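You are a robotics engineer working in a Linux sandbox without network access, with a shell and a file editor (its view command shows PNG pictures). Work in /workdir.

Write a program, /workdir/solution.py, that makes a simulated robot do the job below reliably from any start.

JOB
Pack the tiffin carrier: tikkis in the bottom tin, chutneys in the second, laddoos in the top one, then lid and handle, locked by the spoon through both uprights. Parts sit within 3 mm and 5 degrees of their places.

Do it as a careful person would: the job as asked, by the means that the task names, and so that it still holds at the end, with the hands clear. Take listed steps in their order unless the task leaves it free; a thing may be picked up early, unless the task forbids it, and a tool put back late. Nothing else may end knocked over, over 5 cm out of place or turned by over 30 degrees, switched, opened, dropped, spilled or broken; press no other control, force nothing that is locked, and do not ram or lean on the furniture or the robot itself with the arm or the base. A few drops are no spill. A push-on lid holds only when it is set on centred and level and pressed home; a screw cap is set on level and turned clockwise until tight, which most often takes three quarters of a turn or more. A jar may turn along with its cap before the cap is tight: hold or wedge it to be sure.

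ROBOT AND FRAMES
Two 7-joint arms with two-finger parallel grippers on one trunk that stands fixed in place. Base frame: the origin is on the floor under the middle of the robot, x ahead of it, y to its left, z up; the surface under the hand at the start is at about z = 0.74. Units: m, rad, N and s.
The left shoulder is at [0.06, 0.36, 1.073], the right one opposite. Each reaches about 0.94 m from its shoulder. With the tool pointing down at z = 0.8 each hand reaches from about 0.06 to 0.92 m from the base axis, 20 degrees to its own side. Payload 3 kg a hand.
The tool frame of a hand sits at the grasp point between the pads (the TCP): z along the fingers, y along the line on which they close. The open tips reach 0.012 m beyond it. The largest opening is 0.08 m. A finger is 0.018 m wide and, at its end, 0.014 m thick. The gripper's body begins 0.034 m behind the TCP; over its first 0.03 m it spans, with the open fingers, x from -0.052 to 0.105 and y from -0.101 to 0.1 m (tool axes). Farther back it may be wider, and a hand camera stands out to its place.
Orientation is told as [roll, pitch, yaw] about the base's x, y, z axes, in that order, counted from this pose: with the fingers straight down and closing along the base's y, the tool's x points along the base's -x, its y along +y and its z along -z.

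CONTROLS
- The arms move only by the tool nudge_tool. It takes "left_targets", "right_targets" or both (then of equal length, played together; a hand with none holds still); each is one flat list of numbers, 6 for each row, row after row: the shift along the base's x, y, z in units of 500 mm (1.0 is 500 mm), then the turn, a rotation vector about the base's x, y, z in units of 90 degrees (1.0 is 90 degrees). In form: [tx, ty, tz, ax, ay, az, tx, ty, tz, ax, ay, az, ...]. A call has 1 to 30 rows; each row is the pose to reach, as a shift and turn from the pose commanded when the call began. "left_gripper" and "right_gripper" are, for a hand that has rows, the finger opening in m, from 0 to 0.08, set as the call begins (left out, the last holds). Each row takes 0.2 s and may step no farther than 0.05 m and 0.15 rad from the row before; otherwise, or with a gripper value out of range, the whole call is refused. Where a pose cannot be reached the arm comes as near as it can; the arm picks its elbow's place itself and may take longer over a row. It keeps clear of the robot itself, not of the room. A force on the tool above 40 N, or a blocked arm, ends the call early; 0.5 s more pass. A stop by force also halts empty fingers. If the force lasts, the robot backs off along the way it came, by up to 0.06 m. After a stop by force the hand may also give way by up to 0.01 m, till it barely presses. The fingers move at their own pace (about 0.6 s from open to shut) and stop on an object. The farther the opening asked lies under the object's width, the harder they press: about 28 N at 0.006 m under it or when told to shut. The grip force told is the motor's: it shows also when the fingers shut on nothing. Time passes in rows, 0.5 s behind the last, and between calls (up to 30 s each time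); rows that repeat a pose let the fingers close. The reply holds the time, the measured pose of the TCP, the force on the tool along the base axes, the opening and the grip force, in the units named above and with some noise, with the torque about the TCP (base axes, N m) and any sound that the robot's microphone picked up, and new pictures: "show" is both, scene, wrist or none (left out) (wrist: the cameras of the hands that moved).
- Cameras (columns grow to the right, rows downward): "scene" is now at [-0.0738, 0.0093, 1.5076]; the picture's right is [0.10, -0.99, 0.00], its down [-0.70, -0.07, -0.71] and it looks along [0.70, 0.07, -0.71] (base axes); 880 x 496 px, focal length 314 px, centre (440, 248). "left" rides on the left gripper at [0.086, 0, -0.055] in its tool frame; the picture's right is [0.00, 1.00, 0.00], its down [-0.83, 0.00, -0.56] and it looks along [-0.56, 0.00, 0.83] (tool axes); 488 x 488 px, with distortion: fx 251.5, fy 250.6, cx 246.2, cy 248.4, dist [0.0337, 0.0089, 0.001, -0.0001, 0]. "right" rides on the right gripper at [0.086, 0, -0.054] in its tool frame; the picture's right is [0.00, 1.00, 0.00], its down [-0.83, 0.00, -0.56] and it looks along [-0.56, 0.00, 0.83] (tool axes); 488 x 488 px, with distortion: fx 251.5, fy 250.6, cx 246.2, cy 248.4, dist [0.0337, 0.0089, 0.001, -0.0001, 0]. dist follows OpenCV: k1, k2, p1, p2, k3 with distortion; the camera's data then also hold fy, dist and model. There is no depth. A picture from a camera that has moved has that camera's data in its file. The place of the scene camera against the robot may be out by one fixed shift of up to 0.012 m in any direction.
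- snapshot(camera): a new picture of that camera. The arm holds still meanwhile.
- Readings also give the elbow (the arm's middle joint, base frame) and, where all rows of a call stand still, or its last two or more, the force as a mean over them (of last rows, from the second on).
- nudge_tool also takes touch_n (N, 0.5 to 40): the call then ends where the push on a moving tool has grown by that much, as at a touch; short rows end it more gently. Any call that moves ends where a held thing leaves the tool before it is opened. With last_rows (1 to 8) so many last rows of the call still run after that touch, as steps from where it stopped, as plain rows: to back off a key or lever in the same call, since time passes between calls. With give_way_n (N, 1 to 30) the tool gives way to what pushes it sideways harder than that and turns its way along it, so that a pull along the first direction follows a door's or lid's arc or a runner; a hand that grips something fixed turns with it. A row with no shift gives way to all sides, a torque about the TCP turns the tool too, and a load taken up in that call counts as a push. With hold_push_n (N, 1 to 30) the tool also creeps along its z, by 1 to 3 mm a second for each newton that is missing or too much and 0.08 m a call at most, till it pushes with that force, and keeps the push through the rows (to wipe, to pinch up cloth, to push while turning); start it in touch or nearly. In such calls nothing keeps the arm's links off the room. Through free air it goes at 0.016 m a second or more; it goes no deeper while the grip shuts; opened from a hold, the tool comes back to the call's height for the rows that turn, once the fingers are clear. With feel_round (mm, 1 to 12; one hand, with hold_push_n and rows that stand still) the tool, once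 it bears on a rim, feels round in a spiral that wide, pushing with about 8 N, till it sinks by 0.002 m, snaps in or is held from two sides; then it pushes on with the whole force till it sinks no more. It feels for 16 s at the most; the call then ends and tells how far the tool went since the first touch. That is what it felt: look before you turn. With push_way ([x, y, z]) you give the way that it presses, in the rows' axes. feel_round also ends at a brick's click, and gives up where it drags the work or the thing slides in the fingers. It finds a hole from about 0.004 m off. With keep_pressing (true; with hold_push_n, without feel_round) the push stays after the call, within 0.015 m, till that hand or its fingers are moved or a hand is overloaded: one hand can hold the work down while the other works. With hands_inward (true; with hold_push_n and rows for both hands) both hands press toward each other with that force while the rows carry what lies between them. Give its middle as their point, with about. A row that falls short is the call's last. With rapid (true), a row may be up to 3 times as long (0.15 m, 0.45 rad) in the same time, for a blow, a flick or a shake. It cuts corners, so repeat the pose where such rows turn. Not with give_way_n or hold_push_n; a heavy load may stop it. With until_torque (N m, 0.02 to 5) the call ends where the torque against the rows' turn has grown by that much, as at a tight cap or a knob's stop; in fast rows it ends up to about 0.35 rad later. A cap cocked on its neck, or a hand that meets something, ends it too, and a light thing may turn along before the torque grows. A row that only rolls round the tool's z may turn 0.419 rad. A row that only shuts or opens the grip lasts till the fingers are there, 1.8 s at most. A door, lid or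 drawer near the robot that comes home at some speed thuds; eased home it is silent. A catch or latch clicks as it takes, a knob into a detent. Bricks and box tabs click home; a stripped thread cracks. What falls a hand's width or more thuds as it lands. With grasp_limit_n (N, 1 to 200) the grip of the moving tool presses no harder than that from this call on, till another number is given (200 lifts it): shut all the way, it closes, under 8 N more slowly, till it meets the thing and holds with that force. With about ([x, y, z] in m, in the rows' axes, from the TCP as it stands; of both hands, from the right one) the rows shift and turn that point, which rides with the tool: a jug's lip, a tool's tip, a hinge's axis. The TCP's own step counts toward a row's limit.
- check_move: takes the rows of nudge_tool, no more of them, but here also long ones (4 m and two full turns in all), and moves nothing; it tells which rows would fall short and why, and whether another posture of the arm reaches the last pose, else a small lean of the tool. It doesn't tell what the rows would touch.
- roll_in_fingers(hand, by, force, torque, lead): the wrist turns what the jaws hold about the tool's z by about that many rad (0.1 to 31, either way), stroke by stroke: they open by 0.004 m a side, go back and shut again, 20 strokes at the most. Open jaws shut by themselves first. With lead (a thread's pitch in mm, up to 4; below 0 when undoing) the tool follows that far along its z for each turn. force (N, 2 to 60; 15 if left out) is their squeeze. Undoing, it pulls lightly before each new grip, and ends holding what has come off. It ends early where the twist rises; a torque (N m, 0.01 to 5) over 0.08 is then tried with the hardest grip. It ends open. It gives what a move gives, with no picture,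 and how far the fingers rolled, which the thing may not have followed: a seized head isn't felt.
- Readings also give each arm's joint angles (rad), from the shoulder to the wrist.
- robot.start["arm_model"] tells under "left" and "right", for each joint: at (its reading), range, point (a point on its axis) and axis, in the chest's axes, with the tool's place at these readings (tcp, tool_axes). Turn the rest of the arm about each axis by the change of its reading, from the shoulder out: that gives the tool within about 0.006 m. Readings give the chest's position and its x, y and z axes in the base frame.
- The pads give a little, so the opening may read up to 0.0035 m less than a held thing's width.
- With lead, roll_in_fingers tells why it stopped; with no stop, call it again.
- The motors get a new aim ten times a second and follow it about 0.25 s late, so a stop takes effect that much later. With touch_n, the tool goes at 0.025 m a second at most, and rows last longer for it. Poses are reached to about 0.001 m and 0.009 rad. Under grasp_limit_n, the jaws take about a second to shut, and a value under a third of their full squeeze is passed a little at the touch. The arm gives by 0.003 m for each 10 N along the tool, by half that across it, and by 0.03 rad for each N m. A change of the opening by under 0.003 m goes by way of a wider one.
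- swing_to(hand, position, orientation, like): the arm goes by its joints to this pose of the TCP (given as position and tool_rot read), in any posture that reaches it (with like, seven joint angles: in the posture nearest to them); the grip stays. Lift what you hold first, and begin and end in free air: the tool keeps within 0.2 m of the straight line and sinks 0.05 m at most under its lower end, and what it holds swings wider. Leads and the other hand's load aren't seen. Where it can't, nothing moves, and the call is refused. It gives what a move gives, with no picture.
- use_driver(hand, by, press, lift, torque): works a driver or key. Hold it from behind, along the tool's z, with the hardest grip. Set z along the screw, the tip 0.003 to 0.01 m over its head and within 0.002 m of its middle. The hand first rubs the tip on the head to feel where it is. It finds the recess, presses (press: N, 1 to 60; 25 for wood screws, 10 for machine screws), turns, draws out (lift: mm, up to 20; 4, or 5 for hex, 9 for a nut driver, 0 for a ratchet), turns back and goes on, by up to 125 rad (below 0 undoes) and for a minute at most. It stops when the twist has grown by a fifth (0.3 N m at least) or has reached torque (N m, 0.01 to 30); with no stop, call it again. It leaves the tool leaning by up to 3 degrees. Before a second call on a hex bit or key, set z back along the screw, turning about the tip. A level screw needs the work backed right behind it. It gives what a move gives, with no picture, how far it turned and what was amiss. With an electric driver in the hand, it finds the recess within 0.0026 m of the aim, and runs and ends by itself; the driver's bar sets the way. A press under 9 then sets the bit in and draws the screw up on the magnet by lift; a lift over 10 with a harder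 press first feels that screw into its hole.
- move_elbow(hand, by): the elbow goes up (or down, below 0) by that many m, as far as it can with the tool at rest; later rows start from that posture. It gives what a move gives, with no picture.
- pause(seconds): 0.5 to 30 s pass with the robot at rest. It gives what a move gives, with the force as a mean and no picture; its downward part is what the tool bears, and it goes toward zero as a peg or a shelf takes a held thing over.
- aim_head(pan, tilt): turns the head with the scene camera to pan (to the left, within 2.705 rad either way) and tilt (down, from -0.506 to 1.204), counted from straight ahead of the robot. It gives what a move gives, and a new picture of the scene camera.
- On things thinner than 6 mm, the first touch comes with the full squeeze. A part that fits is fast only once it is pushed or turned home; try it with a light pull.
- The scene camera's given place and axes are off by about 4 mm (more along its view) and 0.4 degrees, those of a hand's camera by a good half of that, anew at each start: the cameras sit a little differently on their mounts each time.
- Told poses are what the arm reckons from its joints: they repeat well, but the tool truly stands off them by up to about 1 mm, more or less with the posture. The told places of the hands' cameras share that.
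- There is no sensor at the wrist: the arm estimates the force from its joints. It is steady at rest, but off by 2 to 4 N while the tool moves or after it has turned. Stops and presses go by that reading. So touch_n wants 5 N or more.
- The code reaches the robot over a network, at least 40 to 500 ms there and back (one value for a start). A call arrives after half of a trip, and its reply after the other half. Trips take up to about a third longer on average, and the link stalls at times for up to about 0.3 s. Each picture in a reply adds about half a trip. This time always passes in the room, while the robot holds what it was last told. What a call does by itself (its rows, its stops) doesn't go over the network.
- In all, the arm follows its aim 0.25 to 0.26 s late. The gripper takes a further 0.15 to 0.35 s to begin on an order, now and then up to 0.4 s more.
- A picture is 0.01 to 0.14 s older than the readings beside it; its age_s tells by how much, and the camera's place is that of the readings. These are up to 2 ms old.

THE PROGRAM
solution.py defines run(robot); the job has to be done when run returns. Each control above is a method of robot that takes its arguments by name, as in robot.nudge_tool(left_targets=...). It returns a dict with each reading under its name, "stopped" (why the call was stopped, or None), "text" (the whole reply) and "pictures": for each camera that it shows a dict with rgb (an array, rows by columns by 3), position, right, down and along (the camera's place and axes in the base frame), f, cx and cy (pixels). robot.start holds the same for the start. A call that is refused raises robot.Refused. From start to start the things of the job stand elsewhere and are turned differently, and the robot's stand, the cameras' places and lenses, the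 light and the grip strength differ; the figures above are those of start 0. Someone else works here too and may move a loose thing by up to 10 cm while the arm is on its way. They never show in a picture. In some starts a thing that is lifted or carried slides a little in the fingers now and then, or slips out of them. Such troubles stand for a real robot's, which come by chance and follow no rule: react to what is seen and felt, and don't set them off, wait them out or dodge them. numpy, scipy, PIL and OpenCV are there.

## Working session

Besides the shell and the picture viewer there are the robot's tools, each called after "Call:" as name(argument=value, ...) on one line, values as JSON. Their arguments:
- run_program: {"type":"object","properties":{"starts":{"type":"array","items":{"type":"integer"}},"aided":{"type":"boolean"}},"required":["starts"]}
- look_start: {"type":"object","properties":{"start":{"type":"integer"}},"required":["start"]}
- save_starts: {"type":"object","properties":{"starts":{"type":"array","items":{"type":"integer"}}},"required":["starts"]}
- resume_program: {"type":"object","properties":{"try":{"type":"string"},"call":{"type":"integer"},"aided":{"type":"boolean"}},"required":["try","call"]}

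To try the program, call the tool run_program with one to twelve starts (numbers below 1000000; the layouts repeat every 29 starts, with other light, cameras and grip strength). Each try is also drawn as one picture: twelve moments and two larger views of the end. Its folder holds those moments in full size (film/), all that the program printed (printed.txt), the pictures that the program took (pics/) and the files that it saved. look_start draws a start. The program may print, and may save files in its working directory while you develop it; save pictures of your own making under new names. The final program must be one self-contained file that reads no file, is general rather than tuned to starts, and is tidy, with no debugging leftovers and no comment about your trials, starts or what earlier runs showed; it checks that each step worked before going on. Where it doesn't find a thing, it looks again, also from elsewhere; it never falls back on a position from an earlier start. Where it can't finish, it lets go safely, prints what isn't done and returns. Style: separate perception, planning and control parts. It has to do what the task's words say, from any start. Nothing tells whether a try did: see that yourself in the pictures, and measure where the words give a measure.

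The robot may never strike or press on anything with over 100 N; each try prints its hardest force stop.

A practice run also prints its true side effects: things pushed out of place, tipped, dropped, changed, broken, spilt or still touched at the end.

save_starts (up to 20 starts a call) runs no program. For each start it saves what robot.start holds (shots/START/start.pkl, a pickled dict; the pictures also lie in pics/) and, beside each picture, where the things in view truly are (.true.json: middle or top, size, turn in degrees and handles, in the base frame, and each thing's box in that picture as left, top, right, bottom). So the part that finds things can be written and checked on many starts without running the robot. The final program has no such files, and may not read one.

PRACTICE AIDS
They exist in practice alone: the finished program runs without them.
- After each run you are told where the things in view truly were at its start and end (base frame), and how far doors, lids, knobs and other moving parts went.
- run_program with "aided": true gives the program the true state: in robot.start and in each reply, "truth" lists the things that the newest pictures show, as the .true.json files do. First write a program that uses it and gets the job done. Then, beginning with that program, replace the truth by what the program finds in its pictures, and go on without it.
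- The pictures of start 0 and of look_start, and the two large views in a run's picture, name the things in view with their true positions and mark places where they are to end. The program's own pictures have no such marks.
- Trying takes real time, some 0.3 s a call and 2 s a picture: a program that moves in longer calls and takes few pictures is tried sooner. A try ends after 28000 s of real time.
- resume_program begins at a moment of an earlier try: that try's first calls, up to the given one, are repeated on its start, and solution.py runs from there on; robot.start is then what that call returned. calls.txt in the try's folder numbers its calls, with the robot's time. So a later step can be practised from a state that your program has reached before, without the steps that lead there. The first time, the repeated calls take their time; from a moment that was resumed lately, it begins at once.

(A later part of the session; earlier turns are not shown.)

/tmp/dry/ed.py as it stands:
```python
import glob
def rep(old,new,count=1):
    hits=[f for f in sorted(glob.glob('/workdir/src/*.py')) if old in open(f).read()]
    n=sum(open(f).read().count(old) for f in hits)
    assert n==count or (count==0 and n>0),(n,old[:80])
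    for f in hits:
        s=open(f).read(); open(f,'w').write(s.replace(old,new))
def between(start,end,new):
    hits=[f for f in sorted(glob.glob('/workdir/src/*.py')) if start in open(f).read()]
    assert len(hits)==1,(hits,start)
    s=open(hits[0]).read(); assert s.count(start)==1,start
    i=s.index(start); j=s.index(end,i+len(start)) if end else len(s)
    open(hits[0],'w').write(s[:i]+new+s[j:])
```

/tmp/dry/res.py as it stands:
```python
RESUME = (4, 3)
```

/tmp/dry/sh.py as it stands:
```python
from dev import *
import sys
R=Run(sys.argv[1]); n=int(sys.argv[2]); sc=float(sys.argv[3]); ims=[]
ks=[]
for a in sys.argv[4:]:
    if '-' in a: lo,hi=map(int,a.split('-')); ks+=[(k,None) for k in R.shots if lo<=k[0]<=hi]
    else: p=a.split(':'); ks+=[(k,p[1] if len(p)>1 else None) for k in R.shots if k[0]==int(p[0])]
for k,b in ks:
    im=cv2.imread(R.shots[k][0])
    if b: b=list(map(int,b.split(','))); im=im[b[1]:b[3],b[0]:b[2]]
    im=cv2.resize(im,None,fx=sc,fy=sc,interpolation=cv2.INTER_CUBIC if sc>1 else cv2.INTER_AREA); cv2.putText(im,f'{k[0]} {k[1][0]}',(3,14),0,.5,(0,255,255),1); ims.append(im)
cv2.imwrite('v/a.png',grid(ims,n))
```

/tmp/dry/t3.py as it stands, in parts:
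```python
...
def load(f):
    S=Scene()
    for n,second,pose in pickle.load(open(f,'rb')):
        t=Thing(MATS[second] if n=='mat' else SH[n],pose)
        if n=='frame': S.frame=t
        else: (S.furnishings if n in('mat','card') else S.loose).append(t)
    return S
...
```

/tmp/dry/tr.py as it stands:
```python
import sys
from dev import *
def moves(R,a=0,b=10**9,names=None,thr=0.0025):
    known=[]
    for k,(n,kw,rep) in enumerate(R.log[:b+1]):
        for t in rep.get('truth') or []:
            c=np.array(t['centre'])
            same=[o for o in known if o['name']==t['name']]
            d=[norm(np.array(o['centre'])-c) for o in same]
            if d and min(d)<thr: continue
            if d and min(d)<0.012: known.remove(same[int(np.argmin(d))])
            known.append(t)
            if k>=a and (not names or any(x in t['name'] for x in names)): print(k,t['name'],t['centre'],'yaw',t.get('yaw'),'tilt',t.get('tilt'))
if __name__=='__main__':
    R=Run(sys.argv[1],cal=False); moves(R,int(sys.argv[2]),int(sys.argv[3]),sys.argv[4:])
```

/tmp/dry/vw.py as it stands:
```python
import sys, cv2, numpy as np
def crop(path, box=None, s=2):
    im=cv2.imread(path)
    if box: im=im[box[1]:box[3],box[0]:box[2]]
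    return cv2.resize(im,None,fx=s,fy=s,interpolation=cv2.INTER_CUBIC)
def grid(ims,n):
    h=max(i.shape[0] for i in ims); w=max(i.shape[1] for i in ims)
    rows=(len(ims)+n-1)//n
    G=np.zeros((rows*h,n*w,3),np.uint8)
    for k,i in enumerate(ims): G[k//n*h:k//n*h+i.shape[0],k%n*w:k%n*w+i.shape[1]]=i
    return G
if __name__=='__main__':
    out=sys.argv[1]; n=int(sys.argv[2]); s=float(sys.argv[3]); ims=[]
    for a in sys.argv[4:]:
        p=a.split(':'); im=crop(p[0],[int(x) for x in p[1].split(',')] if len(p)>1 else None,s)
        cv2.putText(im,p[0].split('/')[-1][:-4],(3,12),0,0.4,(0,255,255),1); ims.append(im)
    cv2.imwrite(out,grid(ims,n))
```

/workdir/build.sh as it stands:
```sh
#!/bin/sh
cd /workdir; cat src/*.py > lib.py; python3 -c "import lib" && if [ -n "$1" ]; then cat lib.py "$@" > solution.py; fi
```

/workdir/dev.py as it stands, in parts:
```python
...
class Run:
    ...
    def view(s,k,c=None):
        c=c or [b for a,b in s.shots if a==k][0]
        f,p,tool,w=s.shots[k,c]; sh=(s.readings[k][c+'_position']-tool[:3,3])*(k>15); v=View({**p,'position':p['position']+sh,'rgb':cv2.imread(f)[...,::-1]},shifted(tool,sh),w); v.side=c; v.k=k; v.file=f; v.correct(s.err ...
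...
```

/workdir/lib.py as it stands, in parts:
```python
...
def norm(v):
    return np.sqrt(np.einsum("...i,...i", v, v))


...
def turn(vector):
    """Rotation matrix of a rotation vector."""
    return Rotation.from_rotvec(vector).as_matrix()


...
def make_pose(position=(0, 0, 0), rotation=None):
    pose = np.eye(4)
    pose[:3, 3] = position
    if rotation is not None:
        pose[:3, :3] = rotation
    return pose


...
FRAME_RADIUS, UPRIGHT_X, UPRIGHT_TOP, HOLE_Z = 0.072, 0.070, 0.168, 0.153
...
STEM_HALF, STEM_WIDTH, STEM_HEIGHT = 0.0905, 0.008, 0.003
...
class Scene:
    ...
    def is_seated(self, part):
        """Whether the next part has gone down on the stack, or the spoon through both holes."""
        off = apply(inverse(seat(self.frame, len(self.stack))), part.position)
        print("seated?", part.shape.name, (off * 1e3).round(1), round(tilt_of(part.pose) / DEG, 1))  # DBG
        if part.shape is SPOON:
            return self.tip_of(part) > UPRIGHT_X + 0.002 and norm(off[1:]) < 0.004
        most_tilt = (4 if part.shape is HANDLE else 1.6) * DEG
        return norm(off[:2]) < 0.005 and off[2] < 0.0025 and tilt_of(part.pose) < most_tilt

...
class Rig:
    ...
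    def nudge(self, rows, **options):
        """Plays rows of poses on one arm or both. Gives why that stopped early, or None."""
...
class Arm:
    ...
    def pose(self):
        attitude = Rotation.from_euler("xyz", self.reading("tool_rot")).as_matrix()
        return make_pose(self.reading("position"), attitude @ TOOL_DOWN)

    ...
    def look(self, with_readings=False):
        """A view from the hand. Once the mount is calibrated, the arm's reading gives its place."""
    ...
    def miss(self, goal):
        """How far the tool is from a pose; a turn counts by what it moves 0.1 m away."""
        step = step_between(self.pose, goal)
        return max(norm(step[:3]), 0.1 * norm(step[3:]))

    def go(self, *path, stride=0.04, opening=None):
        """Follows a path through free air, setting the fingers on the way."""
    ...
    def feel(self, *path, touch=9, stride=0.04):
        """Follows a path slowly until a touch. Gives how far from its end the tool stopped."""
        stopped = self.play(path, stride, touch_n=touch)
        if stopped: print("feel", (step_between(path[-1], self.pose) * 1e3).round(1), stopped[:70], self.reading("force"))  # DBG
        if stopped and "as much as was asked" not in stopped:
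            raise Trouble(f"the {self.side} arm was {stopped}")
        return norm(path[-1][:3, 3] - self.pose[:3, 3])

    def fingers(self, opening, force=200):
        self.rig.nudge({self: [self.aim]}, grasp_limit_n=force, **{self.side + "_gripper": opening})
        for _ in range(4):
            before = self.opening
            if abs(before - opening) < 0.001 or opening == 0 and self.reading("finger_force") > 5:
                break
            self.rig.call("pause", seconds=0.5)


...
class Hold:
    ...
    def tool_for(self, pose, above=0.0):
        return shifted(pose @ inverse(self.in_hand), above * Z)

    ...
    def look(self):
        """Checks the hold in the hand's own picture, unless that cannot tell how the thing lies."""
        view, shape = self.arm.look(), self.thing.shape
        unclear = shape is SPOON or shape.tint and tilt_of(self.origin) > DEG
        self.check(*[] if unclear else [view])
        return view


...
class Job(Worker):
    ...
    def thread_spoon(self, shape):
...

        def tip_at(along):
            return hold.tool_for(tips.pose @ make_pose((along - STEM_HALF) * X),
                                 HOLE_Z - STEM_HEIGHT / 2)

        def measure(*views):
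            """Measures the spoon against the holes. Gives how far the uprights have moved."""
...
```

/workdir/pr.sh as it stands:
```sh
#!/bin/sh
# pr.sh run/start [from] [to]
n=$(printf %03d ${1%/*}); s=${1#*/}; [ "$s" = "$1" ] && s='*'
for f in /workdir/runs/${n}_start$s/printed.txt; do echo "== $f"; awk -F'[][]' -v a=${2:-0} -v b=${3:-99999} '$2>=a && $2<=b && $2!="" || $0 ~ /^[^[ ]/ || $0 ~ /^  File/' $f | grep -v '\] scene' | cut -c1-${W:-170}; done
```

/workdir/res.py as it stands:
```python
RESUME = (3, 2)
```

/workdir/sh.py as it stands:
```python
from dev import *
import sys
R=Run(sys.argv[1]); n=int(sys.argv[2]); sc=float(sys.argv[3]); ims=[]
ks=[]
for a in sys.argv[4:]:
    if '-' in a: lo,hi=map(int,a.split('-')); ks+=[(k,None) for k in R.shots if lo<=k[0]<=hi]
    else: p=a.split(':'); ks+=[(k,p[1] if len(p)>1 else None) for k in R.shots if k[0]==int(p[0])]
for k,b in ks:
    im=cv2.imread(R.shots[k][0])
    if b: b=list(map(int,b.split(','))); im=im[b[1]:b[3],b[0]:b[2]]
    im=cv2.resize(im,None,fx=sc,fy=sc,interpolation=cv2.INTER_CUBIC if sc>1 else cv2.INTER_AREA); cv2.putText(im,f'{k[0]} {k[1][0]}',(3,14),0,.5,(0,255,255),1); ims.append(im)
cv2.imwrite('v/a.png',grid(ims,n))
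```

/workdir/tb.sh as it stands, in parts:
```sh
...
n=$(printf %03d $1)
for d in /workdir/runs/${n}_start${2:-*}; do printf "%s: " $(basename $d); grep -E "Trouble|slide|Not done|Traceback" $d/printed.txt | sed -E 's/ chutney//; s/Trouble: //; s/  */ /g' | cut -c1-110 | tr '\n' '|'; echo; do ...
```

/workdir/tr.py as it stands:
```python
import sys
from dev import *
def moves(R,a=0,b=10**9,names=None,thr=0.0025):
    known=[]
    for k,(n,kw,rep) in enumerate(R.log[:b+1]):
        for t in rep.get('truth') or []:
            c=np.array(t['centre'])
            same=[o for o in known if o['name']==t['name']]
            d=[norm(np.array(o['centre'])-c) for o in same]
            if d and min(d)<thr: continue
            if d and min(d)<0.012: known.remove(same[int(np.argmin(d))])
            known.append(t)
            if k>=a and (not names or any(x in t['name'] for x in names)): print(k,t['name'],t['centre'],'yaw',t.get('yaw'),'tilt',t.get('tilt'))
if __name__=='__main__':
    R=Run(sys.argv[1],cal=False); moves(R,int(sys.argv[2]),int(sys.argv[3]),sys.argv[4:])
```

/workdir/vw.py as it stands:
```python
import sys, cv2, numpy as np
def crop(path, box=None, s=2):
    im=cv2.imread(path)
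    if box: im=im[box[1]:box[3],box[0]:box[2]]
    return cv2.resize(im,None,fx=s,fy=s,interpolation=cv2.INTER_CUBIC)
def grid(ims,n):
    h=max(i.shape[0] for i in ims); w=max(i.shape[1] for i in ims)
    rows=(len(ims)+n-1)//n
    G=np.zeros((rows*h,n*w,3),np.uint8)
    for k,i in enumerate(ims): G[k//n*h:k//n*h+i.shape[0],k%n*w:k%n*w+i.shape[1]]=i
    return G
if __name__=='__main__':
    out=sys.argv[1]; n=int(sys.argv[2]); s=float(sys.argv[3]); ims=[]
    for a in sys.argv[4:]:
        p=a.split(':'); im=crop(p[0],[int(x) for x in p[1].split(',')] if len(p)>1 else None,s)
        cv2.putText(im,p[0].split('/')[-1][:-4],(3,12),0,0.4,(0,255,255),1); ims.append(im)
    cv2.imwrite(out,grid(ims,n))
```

```bash
cd /workdir && ./pr.sh 27/16 16 60 | cut -c1-130; ./pr.sh 28/25 16 60| cut -c1-130; python3 tr.py 27/16 16 50 | grep frame; python3 tr.py 28/25 16 50 | grep frame
```

```text
== /workdir/runs/027_start16/printed.txt
[16] take frame right cost 0.4 lean 15 raised 0.0 drop 0.0
[18] follow frame [-0.2 -0.1  1.3 -2.1  3.4 -5.7] 0.77 437
[21] width 0.0029 33.2
[23] in hand frame [-0.3  0.  -0.3  8.   3.1  0.4] 0.73 368
[25] in hand frame [ 0.   0.  -0.1  1.3 -0.3  0.4] 0.75 368
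[34] follow frame [ 0.   0.5  0.6 -0.1  0.2 -3.5] 0.26 1395
[34] Trouble: the frame is not where it was
[50] frames [(np.float64(0.47), [0.685, 0.098])]
[50] on stack tin [  -1.4   -3.1  -12.8 -284.2   79.3    1.9] 0.23 1605
[51] take frame right cost 0.1 lean 0 raised 0.0 drop 0.0
[53] follow frame [-0.5 -0.   1.3 -2.2  3.3 -7.9] 0.83 458
[56] width 0.0029 33.1
[58] in hand frame [-0.7  0.  -0.7  7.4  7.7  0.9] 0.82 375
[60] in hand frame [ 0.1  0.  -0.1  1.2 -0.6  0.5] 0.83 375
== /workdir/runs/028_start25/printed.txt
[16] take laddoo right cost 7.4 lean 54 raised 0.4 drop 0.0
[18] follow laddoo [-0.7 -1.5  4.  -0.  -0.  -0. ] 0.89 29
[21] width 0.0347 8.9
[32] take frame right cost 0.2 lean 0 raised 0.0 drop 0.0
[34] follow frame [ -1.    2.8   0.1  -0.7   0.  -33.4] 0.05 484
[34] Trouble: the frame is not where it was
[51] frames [(np.float64(0.49), [0.679, 0.129])]
[51] on stack tin [   3.4    0.3  -13.1 -170.3 -222.1    2.5] 0.21 1621
[52] take frame right cost 0.2 lean 0 raised 0.0 drop 0.0
[54] follow frame [-0.3  1.   0.7  4.7  2.  16.6] 0.84 485
[57] width 0.0027 34.7
[59] in hand frame [-1.9  0.  -0.2 -5.4 12.4 -1.7] 0.79 377
22 tiffin frame [0.724, 0.126, 0.854] yaw -91.0 tilt 0
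24 tiffin frame [0.609, 0.085, 0.862] yaw -90.0 tilt 0
26 tiffin frame [0.609, 0.086, 0.824] yaw -90.0 tilt 0
31 tiffin frame [0.684, 0.098, 0.824] yaw -89.0 tilt 0
33 tiffin frame [0.679, 0.129, 0.824] yaw -171.0 tilt 0
```

```bash
cd /workdir && ./pr.sh 28/22 455 510 | cut -c1-130; python3 tr.py 28/22 455 510
```

```text
== /workdir/runs/028_start22/printed.txt
[456] follow frame [ 0.  -0.1 -0.2  0.  -0.   0. ] 0.6 131
[456] in hand spoon [ 0.  -0.  -0.2 -0.   0.7  0. ] 0.56 193
[456] tip [-75.9   0.9   0.9] [-0.3  0.  -0.7]
[459] follow frame [ 0.   0.  -0.2  0.   0.   0. ] 0.62 131
[459] in hand spoon [-0.1  0.   0.2 -0.   0.9  0. ] 0.56 192
[459] tip [-66.5   0.4   0.8] [-0.2  0.6 -1.1]
[461] follow frame [ 0.  -0.   0.8 -0.   0.   0. ] 0.59 132
[461] in hand spoon [  0.1  -0.   -0.2  -0.1 -14.8  -0. ] 0.46 200
[461] tip [66.2  0.9  2.1] [-0.7  0.6  0.1]
[464] follow frame [-0.   0.2  0.2 -0.  -0.   0. ] 0.51 132
[464] in hand spoon [ 0.1 -0.  -0.  -0.1 -3.  -0. ] 0.47 198
[464] tip [73.4 -0.4  0.8] [-1.1  0.   1.4]
[475] follow handle [-0.  -0.   0.3 -0.5 -5.4 -2.3] 0.63 922
[475] follow frame [-0.4 -1.  -0.2 -0.3 -0.2  5.4] 0.44 327
[475] on stack spoon [-12.3   0.9   4.3   0.  -38.1 -10.5] 0.61 596
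[475] seated? spoon [-12.3   0.9   4.3] 2.2
[475] Trouble: the spoon is not seated
[491] frames [(np.float64(0.23), [0.611, 0.087]), (np.float64(0.23), [0.611, 0.087])]
[491] on stack spoon [-14.4  -0.9   3.9   0.1 -52.4 -14.6] 0.63 784
[498] follow handle [ 0.  -0.7 -0.8 -0.4  6.9  4.1] 0.63 869
[498] follow frame [ -1.1  -0.5  -0.2   0.1  -0.  -14.9] 0.43 333
[498] on stack spoon [-13.2  -1.    0.2   0.3  -9.9   2.3] 0.65 550
[498] seated? spoon [-13.2  -1.    0.2] 0.6
[509] follow handle [  1.1  -0.2   0.6  -1.8 -11.4  -6.9] 0.58 914
[509] follow frame [-0.8 -0.9 -0.3  0.2 -0.1 13.4] 0.41 331
[509] on stack spoon [  1.5  -0.3  -0.4  -1.3   9.8 -11.7] 0.64 530
[510] The carrier is packed and locked.
```

```bash
cd /workdir && ./pr.sh 27/19 366 394 | grep follow | cut -c1-100; python3 - <<'E'
from dev import *
R=Run('27/19')
for k in range(366,396):
    T={t['name']:t for t in R.log[k][2].get('truth') or []}
    if R.log[k][2].get('pictures') and 'locking spoon' in T:
        s,f=T['locking spoon'],T['tiffin frame']; print(k,s['centre'],s['yaw'],s['tilt'],s['foot_top_z'],f['centre'],f['yaw'],f['tilt'],R.readings[k]['right_position'],R.readings[k]['right_tool_rot'])
E
python3 sh.py 27/19 3 1 375-383
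```

```text
[368] follow frame [-0.  -0.6 -1.   0.3 -0.  12.6] 0.59 248
[370] follow frame [-0.  -0.1 -0.5  0.1 -0.   0. ] 0.66 128
[373] follow frame [ 0.   0.1  0.1  0.1 -0.   0. ] 0.61 131
[375] follow frame [ 0.   0.1 -0.2  0.  -0.   0. ] 0.56 131
[378] follow frame [ 0.4  2.7  0.3 -0.   0.   0. ] 0.47 115
[380] follow frame [-0.  -0.1 -0.2  0.  -0.  -0. ] 0.51 115
[383] follow frame [ 0.2  1.7  0.9 -0.1  0.   0. ] 0.49 122
[385] follow frame [-0.  -0.1 -0.6 -0.1  0.   0. ] 0.52 107
[388] follow frame [ 0.1  0.6  0.1 -0.1  0.   0. ] 0.54 109
[390] follow frame [-0.  -0.1 -0.2 -0.   0.   0. ] 0.56 120
[393] follow frame [ 0.1  1.   0.3 -0.   0.   0. ] 0.53 115
```

View /workdir/v/a.png

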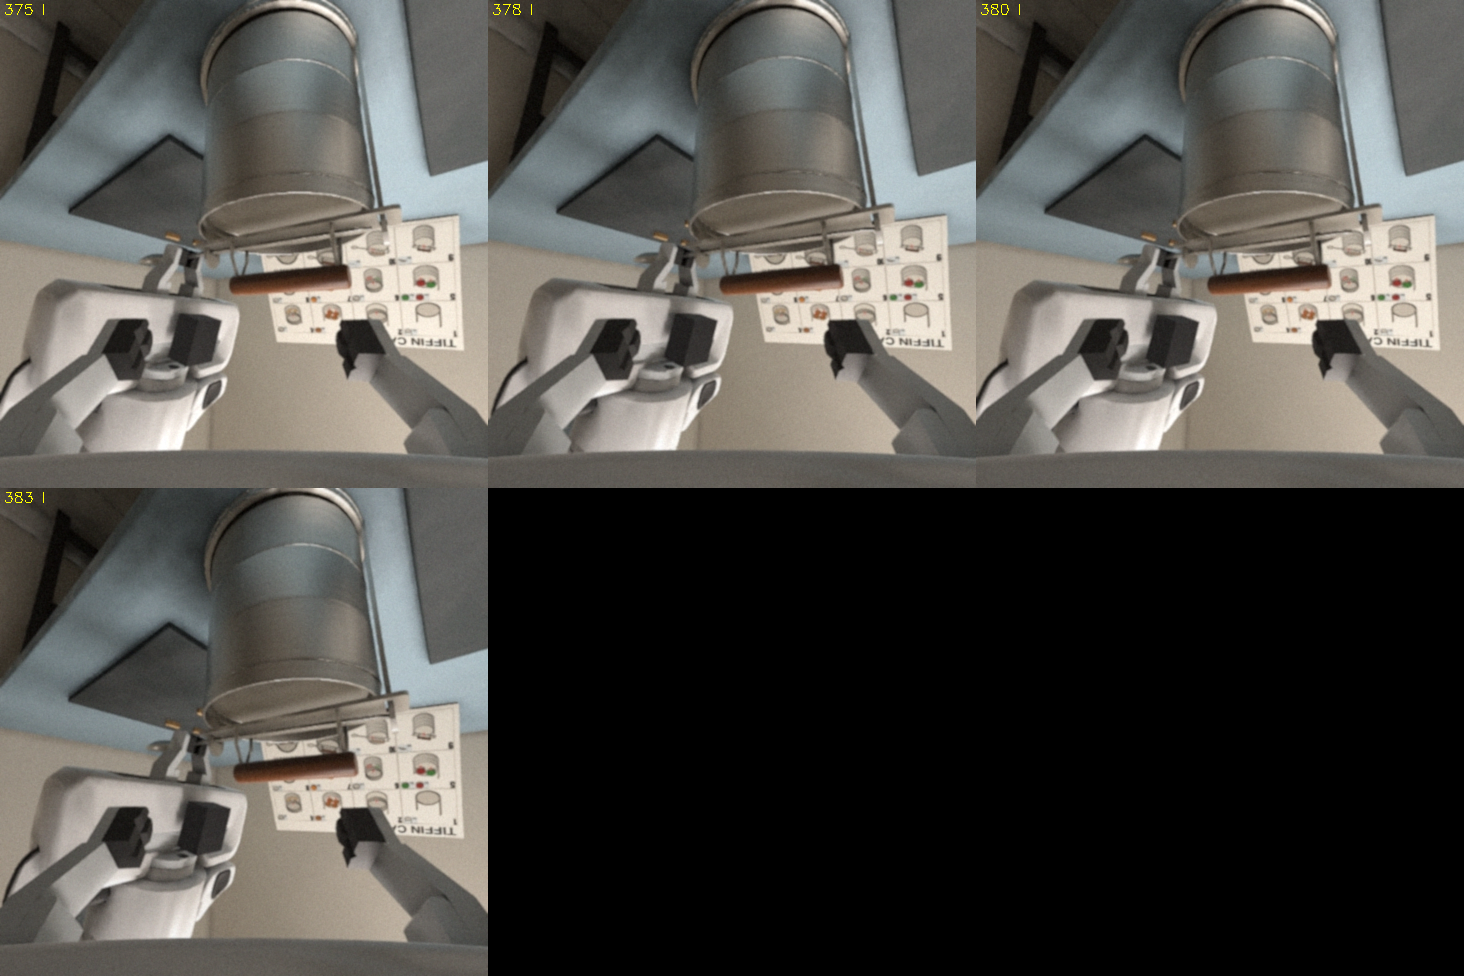

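```bash
cd /workdir && python3 - <<'E'
from dev import *
R=Run('27/19'); ims=[]
for k in (375,378,380,383,385,388):
    v=R.view(k); ims.append(cv2.resize(v.rgb[190:250,300:410,::-1][::-1,::-1],None,fx=6,fy=6,interpolation=cv2.INTER_CUBIC))
    T={t['name']:t for t in R.log[k][2].get('truth') or []}; f=T.get('tiffin frame'); print(k,list(T),f and (f['centre'],f['yaw'],f['tilt']),R.readings[k]['right_position'],R.readings[k]['right_tool_rot'],R.readings[k]['right_wrist_torque'])
cv2.imwrite('v/a.png',np.vstack([np.hstack(ims[i:i+2]) for i in (0,2,4)]))
E
./pr.sh 27/19 394 460 | grep -E "tip|take|stack|Trouble"
```

```text
375 ['tiffin frame', 'tiffin tin', 'shallow tiffin lid', 'fried tikki', 'laddoo', 'mint chutney', 'tamarind chutney', 'carrying handle'] ([0.621, 0.182, 0.824], 83.0, 0) [0.6073, 0.0765, 0.8958] [0.0, -0.267, 1.436] [-0.08, 0.02, 0.05]
378 ['tiffin frame', 'tiffin tin', 'shallow tiffin lid', 'fried tikki', 'laddoo', 'mint chutney', 'tamarind chutney', 'carrying handle'] ([0.621, 0.185, 0.824], 82.0, 0) [0.6091, 0.0843, 0.8952] [0.004, -0.276, 1.435] [0.03, 0.04, -0.13]
380 ['tiffin frame', 'tiffin tin', 'shallow tiffin lid', 'fried tikki', 'laddoo', 'mint chutney', 'tamarind chutney', 'carrying handle'] ([0.621, 0.185, 0.824], 82.0, 0) [0.6075, 0.0788, 0.8964] [0.004, -0.276, 1.436] [0.04, -0.09, 0.08]
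383 ['tiffin frame', 'tiffin tin', 'shallow tiffin lid', 'fried tikki', 'laddoo', 'mint chutney', 'tamarind chutney', 'carrying handle'] ([0.621, 0.186, 0.824], 83.0, 0) [0.6087, 0.0864, 0.8959] [0.0, -0.265, 1.447] [-0.16, 0.02, -0.05]
385 ['tiffin frame', 'tiffin tin', 'shallow tiffin lid', 'fried tikki', 'laddoo', 'mint chutney', 'tamarind chutney', 'carrying handle'] ([0.621, 0.186, 0.824], 83.0, 0) [0.6072, 0.0803, 0.8972] [0.0, -0.265, 1.445] [0.13, 0.04, 0.1]
388 ['tiffin frame', 'tiffin tin', 'shallow tiffin lid', 'fried tikki', 'laddoo', 'mint chutney', 'tamarind chutney', 'carrying handle'] ([0.621, 0.187, 0.824], 83.0, 0) [0.609, 0.0866, 0.8961] [-0.003, -0.259, 1.437] [0.01, 0.1, 0.01]
[417] on stack spoon [-18.3  -2.3   2.7  -0.   -0.5  -1.2] 0.13 599
[426] take spoon right cost 0.7 lean 0 raised 0.0 drop 0.0
[438] tip [-91.7   1.6   2.1] [0.1 0.2 0.3]
[440] tip [-75.5   0.2   0.3] [-0.5 -0.5  0.6]
[443] tip [-68.3  -0.6  -1. ] [ 0.  -0.3 -0.9]
[445] tip [67.7  0.5  4.1] [-0.1 -0.1 -1. ]
[448] tip [73.6 -0.3  1.3] [ 0.8 -0.8 -0.1]
[458] on stack spoon [-13.9  -0.7   1.1   0.5 -17.3   4.9] 0.67 535
```

View /workdir/v/a.png

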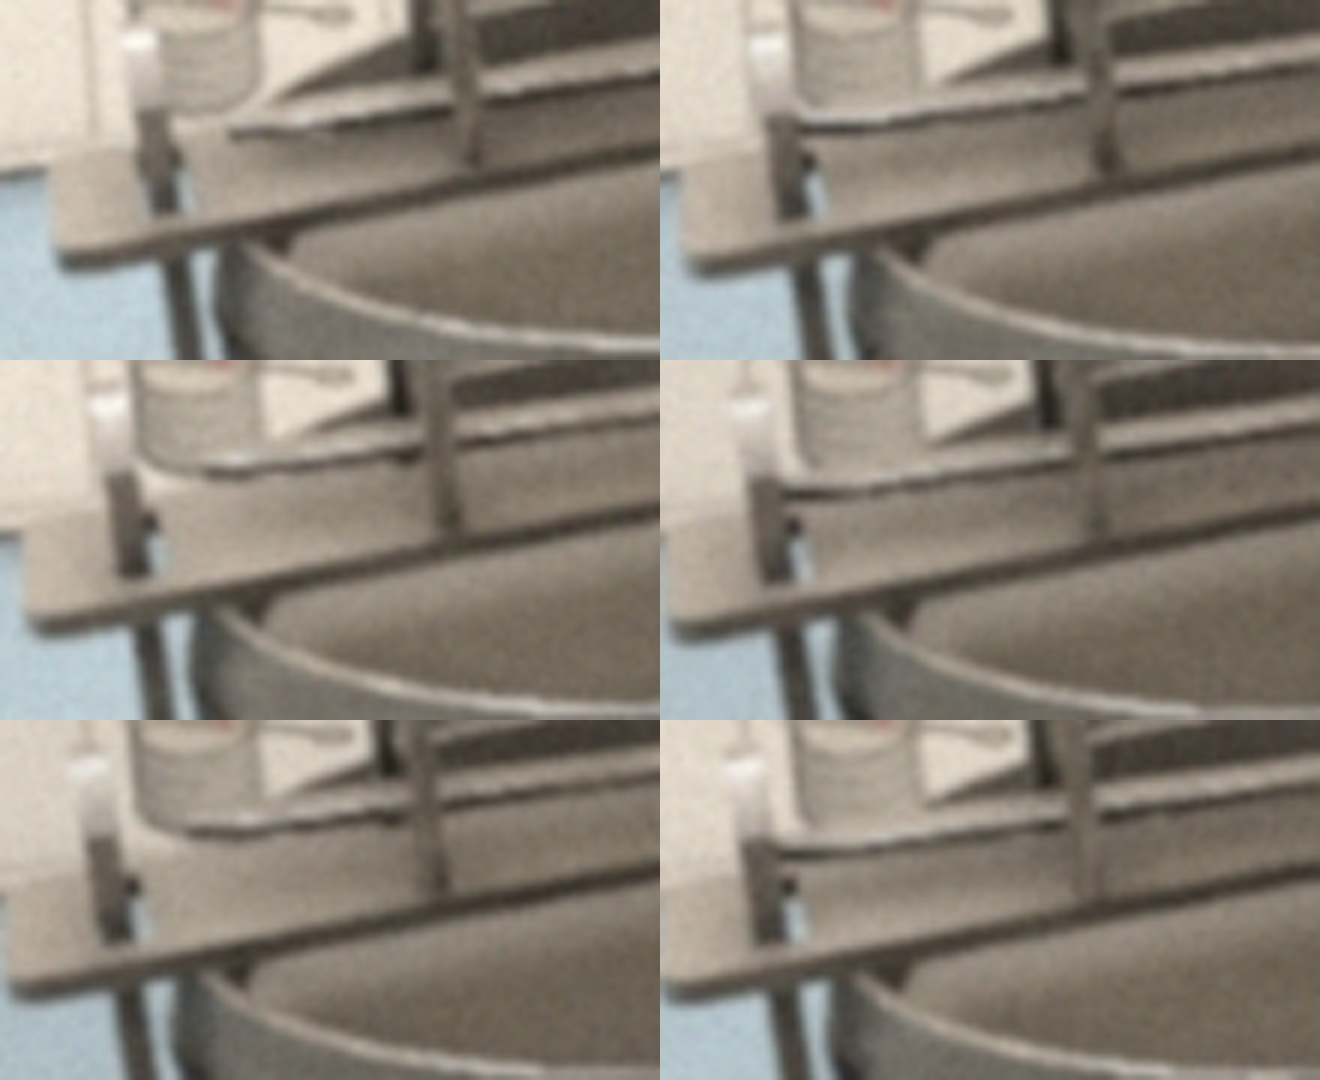

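```bash
cd /workdir && python3 - <<'E'
from ed import *
rep('''        def tip_at(along):
            return hold.tool_for(tips.pose @ make_pose((along - STEM_HALF) * X),
                                 HOLE_Z - STEM_HEIGHT / 2)
''','''        def tip_at(along, rise=0.0):
            """The tool pose for a place of the tip; a rise tilts the stem about the other hole."""
            pivot = -np.sign(along) * UPRIGHT_X
            stem = make_pose(pivot * X, turn(rise / (pivot - along) * Y))
            return hold.tool_for(tips.pose @ stem @ make_pose((along - pivot - STEM_HALF) * X),
                                 HOLE_Z - STEM_HEIGHT / 2)
''')
rep('''            for _ in range(4):
                arm.feel(tip_at(upright - 0.012), tip_at(upright - 0.006))
                measure(left.look(with_readings=True))
                arm.go(tip_at(upright - 0.005))
                short = arm.feel(tip_at(upright + 0.003))
''','''            for rise in (0, -0.0016, 0.0016, -0.003, 0.003):
                arm.feel(tip_at(upright - 0.012), tip_at(upright - 0.006))
                measure(left.look(with_readings=True))
                arm.go(tip_at(upright - 0.005, rise))
                short = arm.feel(tip_at(upright + 0.003, rise))
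''')
rep("norm(off[1:]) < 0.004","norm(off[1:]) < 0.0055")
E
./build.sh rec.py res.py; cat > t45.py <<'E'
"""slips: what, from which height, how it landed"""
from dev import *
import re
for d in sorted(glob.glob('runs/0[012]*')):
    if not os.path.exists(d+'/log.pkl') or not os.path.exists(d+'/printed.txt'): continue
    txt=open(d+'/printed.txt').read(); takes=[(int(k),n) for k,n in re.findall(r'\[(\d+)\] take (\w+)',txt)]
    try: log=pickle.load(open(d+'/log.pkl','rb'))
    except Exception: continue
    o=[]
    for k,(n,kw,rep) in enumerate(log):
        if 'left the tool' in (rep.get('stopped') or ''):
            name=([n for kk,n in takes if kk<k] or ['?'])[-1]; side='left' if 'left_targets' in kw else 'right'; p=np.array(rep[side+'_position'])
            T=[t for e in log[k+1:k+20] for t in e[2].get('truth') or [] if name in t['name'].split() and 'board' not in t['name']]
            t=min(T,key=lambda t:norm((t['centre']-p)[:2]),default=None)
            o.append(f"{name} z{p[2]:.2f}"+(f" -> d{norm((t['centre']-p)[:2]):.2f} z{t['centre'][2]} t{t['tilt']}" if t else ''))
    if o: print(d[5:],len(takes),o)
E
python3 t45.py
```

```text
007_start5 2 ['tin z0.92']
009_start1 6 ['tikki z0.79']
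014_start5 20 ['tikki z0.85 -> d0.01 z0.76 t0', 'spoon z0.91']
017_start11 16 ['mint z0.86 -> d0.06 z0.768 t0', 'mint z0.82 -> d0.00 z0.768 t0']
019_start11 18 ['tikki z0.83 -> d0.00 z0.754 t0']
021_start1 21 ['tikki z0.94 -> d0.03 z0.754 t180']
021_start5 20 ['tikki z0.80 -> d0.00 z0.76 t0']
022_start1 19 ['laddoo z0.80 -> d0.00 z0.768 t0']
023_start8 16 ['laddoo z0.94 -> d0.03 z0.769 t123']
025_start8 2 ['laddoo z0.85 -> d0.02 z0.769 t123']
026_start8 10 ['spoon z0.82 -> d0.07 z0.754 t2']
027_start15 21 ['laddoo z0.80 -> d0.01 z0.768 t0', 'laddoo z0.89 -> d0.00 z0.768 t0']
028_start21 22 ['mint z0.86 -> d0.02 z0.768 t0']
028_start22 22 ['tikki z0.80 -> d0.01 z0.756 t26', 'tamarind z0.82 -> d0.00 z0.768 t0']
```

```bash
cd /workdir && cat > inj.py <<'E'

# ---- development: practice drops
_prepare0 = _prepare
def _prepare(job):
    _prepare0(job)
    rig = job.rig; nudge = rig.nudge
    rng = np.random.default_rng(int(rig.left.pose[1, 3] * 1e6) % 100000 + SEED)
    state = {"hold": None, "left": np.inf, "n": {}}
    def faulty(rows, **options):
        hold = job.hold
        if not hold or hold.arm not in rows or any("gripper" in k for k in options) or hold.arm.miss(rows[hold.arm][-1]) < 0.004:
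            return nudge(rows, **options)
        arm, name = hold.arm, hold.thing.shape.name.split()[-1]
        if state["hold"] is not hold:
            chance, most, lo, hi = DROPS.get(name, (0, 0, 0, 1))
            state.update(hold=hold, left=rng.integers(lo, hi) if rng.random() < chance and state["n"].get(name, 0) < most else np.inf)
        poses = rows[arm]
        if state["left"] >= len(poses):
            state["left"] -= len(poses)
            return nudge(rows, **options)
        n, state["left"] = state["left"], np.inf
        state["n"][name] = state["n"].get(name, 0) + 1
        if n and (stopped := nudge({arm: poses[:n]}, **options)):
            return stopped
        print("DROP", name, arm.pose[:3, 3])
        nudge({arm: poses[n:n + 4] + poses[n:n + 4][-1:] * 3}, **{**options, arm.side + "_gripper": min(0.08, arm.opening + 0.007)})
        return "practice drop"
    rig.nudge = faulty
E
cat > res.py <<'E'
RESUME = (3, 2)
SEED = 1
DROPS = {"frame": (0.3, 1, 5, 20), "tin": (0.4, 2, 5, 35), "lid": (0.8, 1, 5, 35), "tikki": (0.35, 2, 18, 45), "laddoo": (0.35, 2, 18, 45), "chutney": (0.6, 2, 10, 45), "handle": (1, 1, 5, 35), "spoon": (1, 1, 5, 45)}
E
./build.sh rec.py res.py inj.py; python3 - <<'E'
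from dev import *
import re
R=Run('28/20'); txt=open(R.dir+'/printed.txt').read()
for k,n in re.findall(r'\[(\d+)\] take (\w+)',txt):
    k=int(k)+5; o=[]
    while not any('gripper' in a for a in R.log[k+1][1]) or not o:
        k+=1; o+=[len(v)//6 for a,v in R.log[k][1].items() if 'targets' in a]
    print(n,o)
E
```

```text
frame [5, 21, 5, 4]
tin [5, 18, 6, 7, 2, 1]
tikki [5, 19, 8, 4]
tikki [5, 22, 8, 4]
tikki [5, 17, 8, 4]
tikki [5, 18, 4]
tikki [5, 12, 13, 8, 4]
tin [5, 16, 6, 6, 2, 1]
mint [1, 5, 23, 6, 4]
tamarind [1, 5, 19, 6, 4]
tin [5, 16, 6, 5, 2, 1]
laddoo [5, 17, 5, 4]
laddoo [5, 18, 5, 4]
laddoo [5, 16, 5, 4]
laddoo [1, 5, 12, 5, 4]
lid [5, 17, 6, 4, 2, 1]
handle [5, 19, 2, 7, 5, 13]
spoon [5, 11, 4]
spoon [5, 11]
```

```bash
cd /workdir && cat > res.py <<'E'
RESUME = (3, 2)
SEED = 1
DROPS = {"frame": (0.3, 1, 5, 25), "tin": (0.4, 2, 5, 33), "lid": (0.8, 1, 5, 30), "tikki": (0.35, 2, 14, 30), "laddoo": (0.35, 2, 14, 28), "chutney": (0.6, 2, 10, 30), "handle": (1, 1, 5, 35), "spoon": (1, 1, 5, 18)}
E
./build.sh rec.py res.py inj.py; sed -i 's/Trouble|slide|Not done|Traceback"/Trouble|slide|Not done|Traceback|DROP"/; s/s\/ chutney\/\/; s\/Trouble: \/\/;/\/practice drop\/d; s\/the (.).* arm was stopped in row.*held thing left.*\/slip \\1\/; s\/ chutney\/\/; s\/Trouble: \/\/; s\/([0-9]\\.[0-9][0-9])[0-9]*\/\\1\/g;/' tb.sh; cat tb.sh; ./tb.sh 28
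```

```text
#!/bin/sh
n=$(printf %03d $1)
for d in /workdir/runs/${n}_start${2:-*}; do printf "%s: " $(basename $d); grep -E "Trouble|slide|Not done|Traceback|DROP" $d/printed.txt | sed -E '/practice drop/d; s/the (.).* arm was stopped in row.*held thing left.*/slip \1/; s/ chutney//; s/Trouble: //; s/([0-9]\.[0-9][0-9])[0-9]*/\1/g; s/  */ /g' | cut -c1-110 | tr '\n' '|'; echo; done
028_start20: 
028_start21: [211] slip l|
028_start22: [81] slip r|[238] slip r|[475] the spoon is not seated|
028_start23: 
028_start24: 
028_start25: [34] the frame is not where it was|
```

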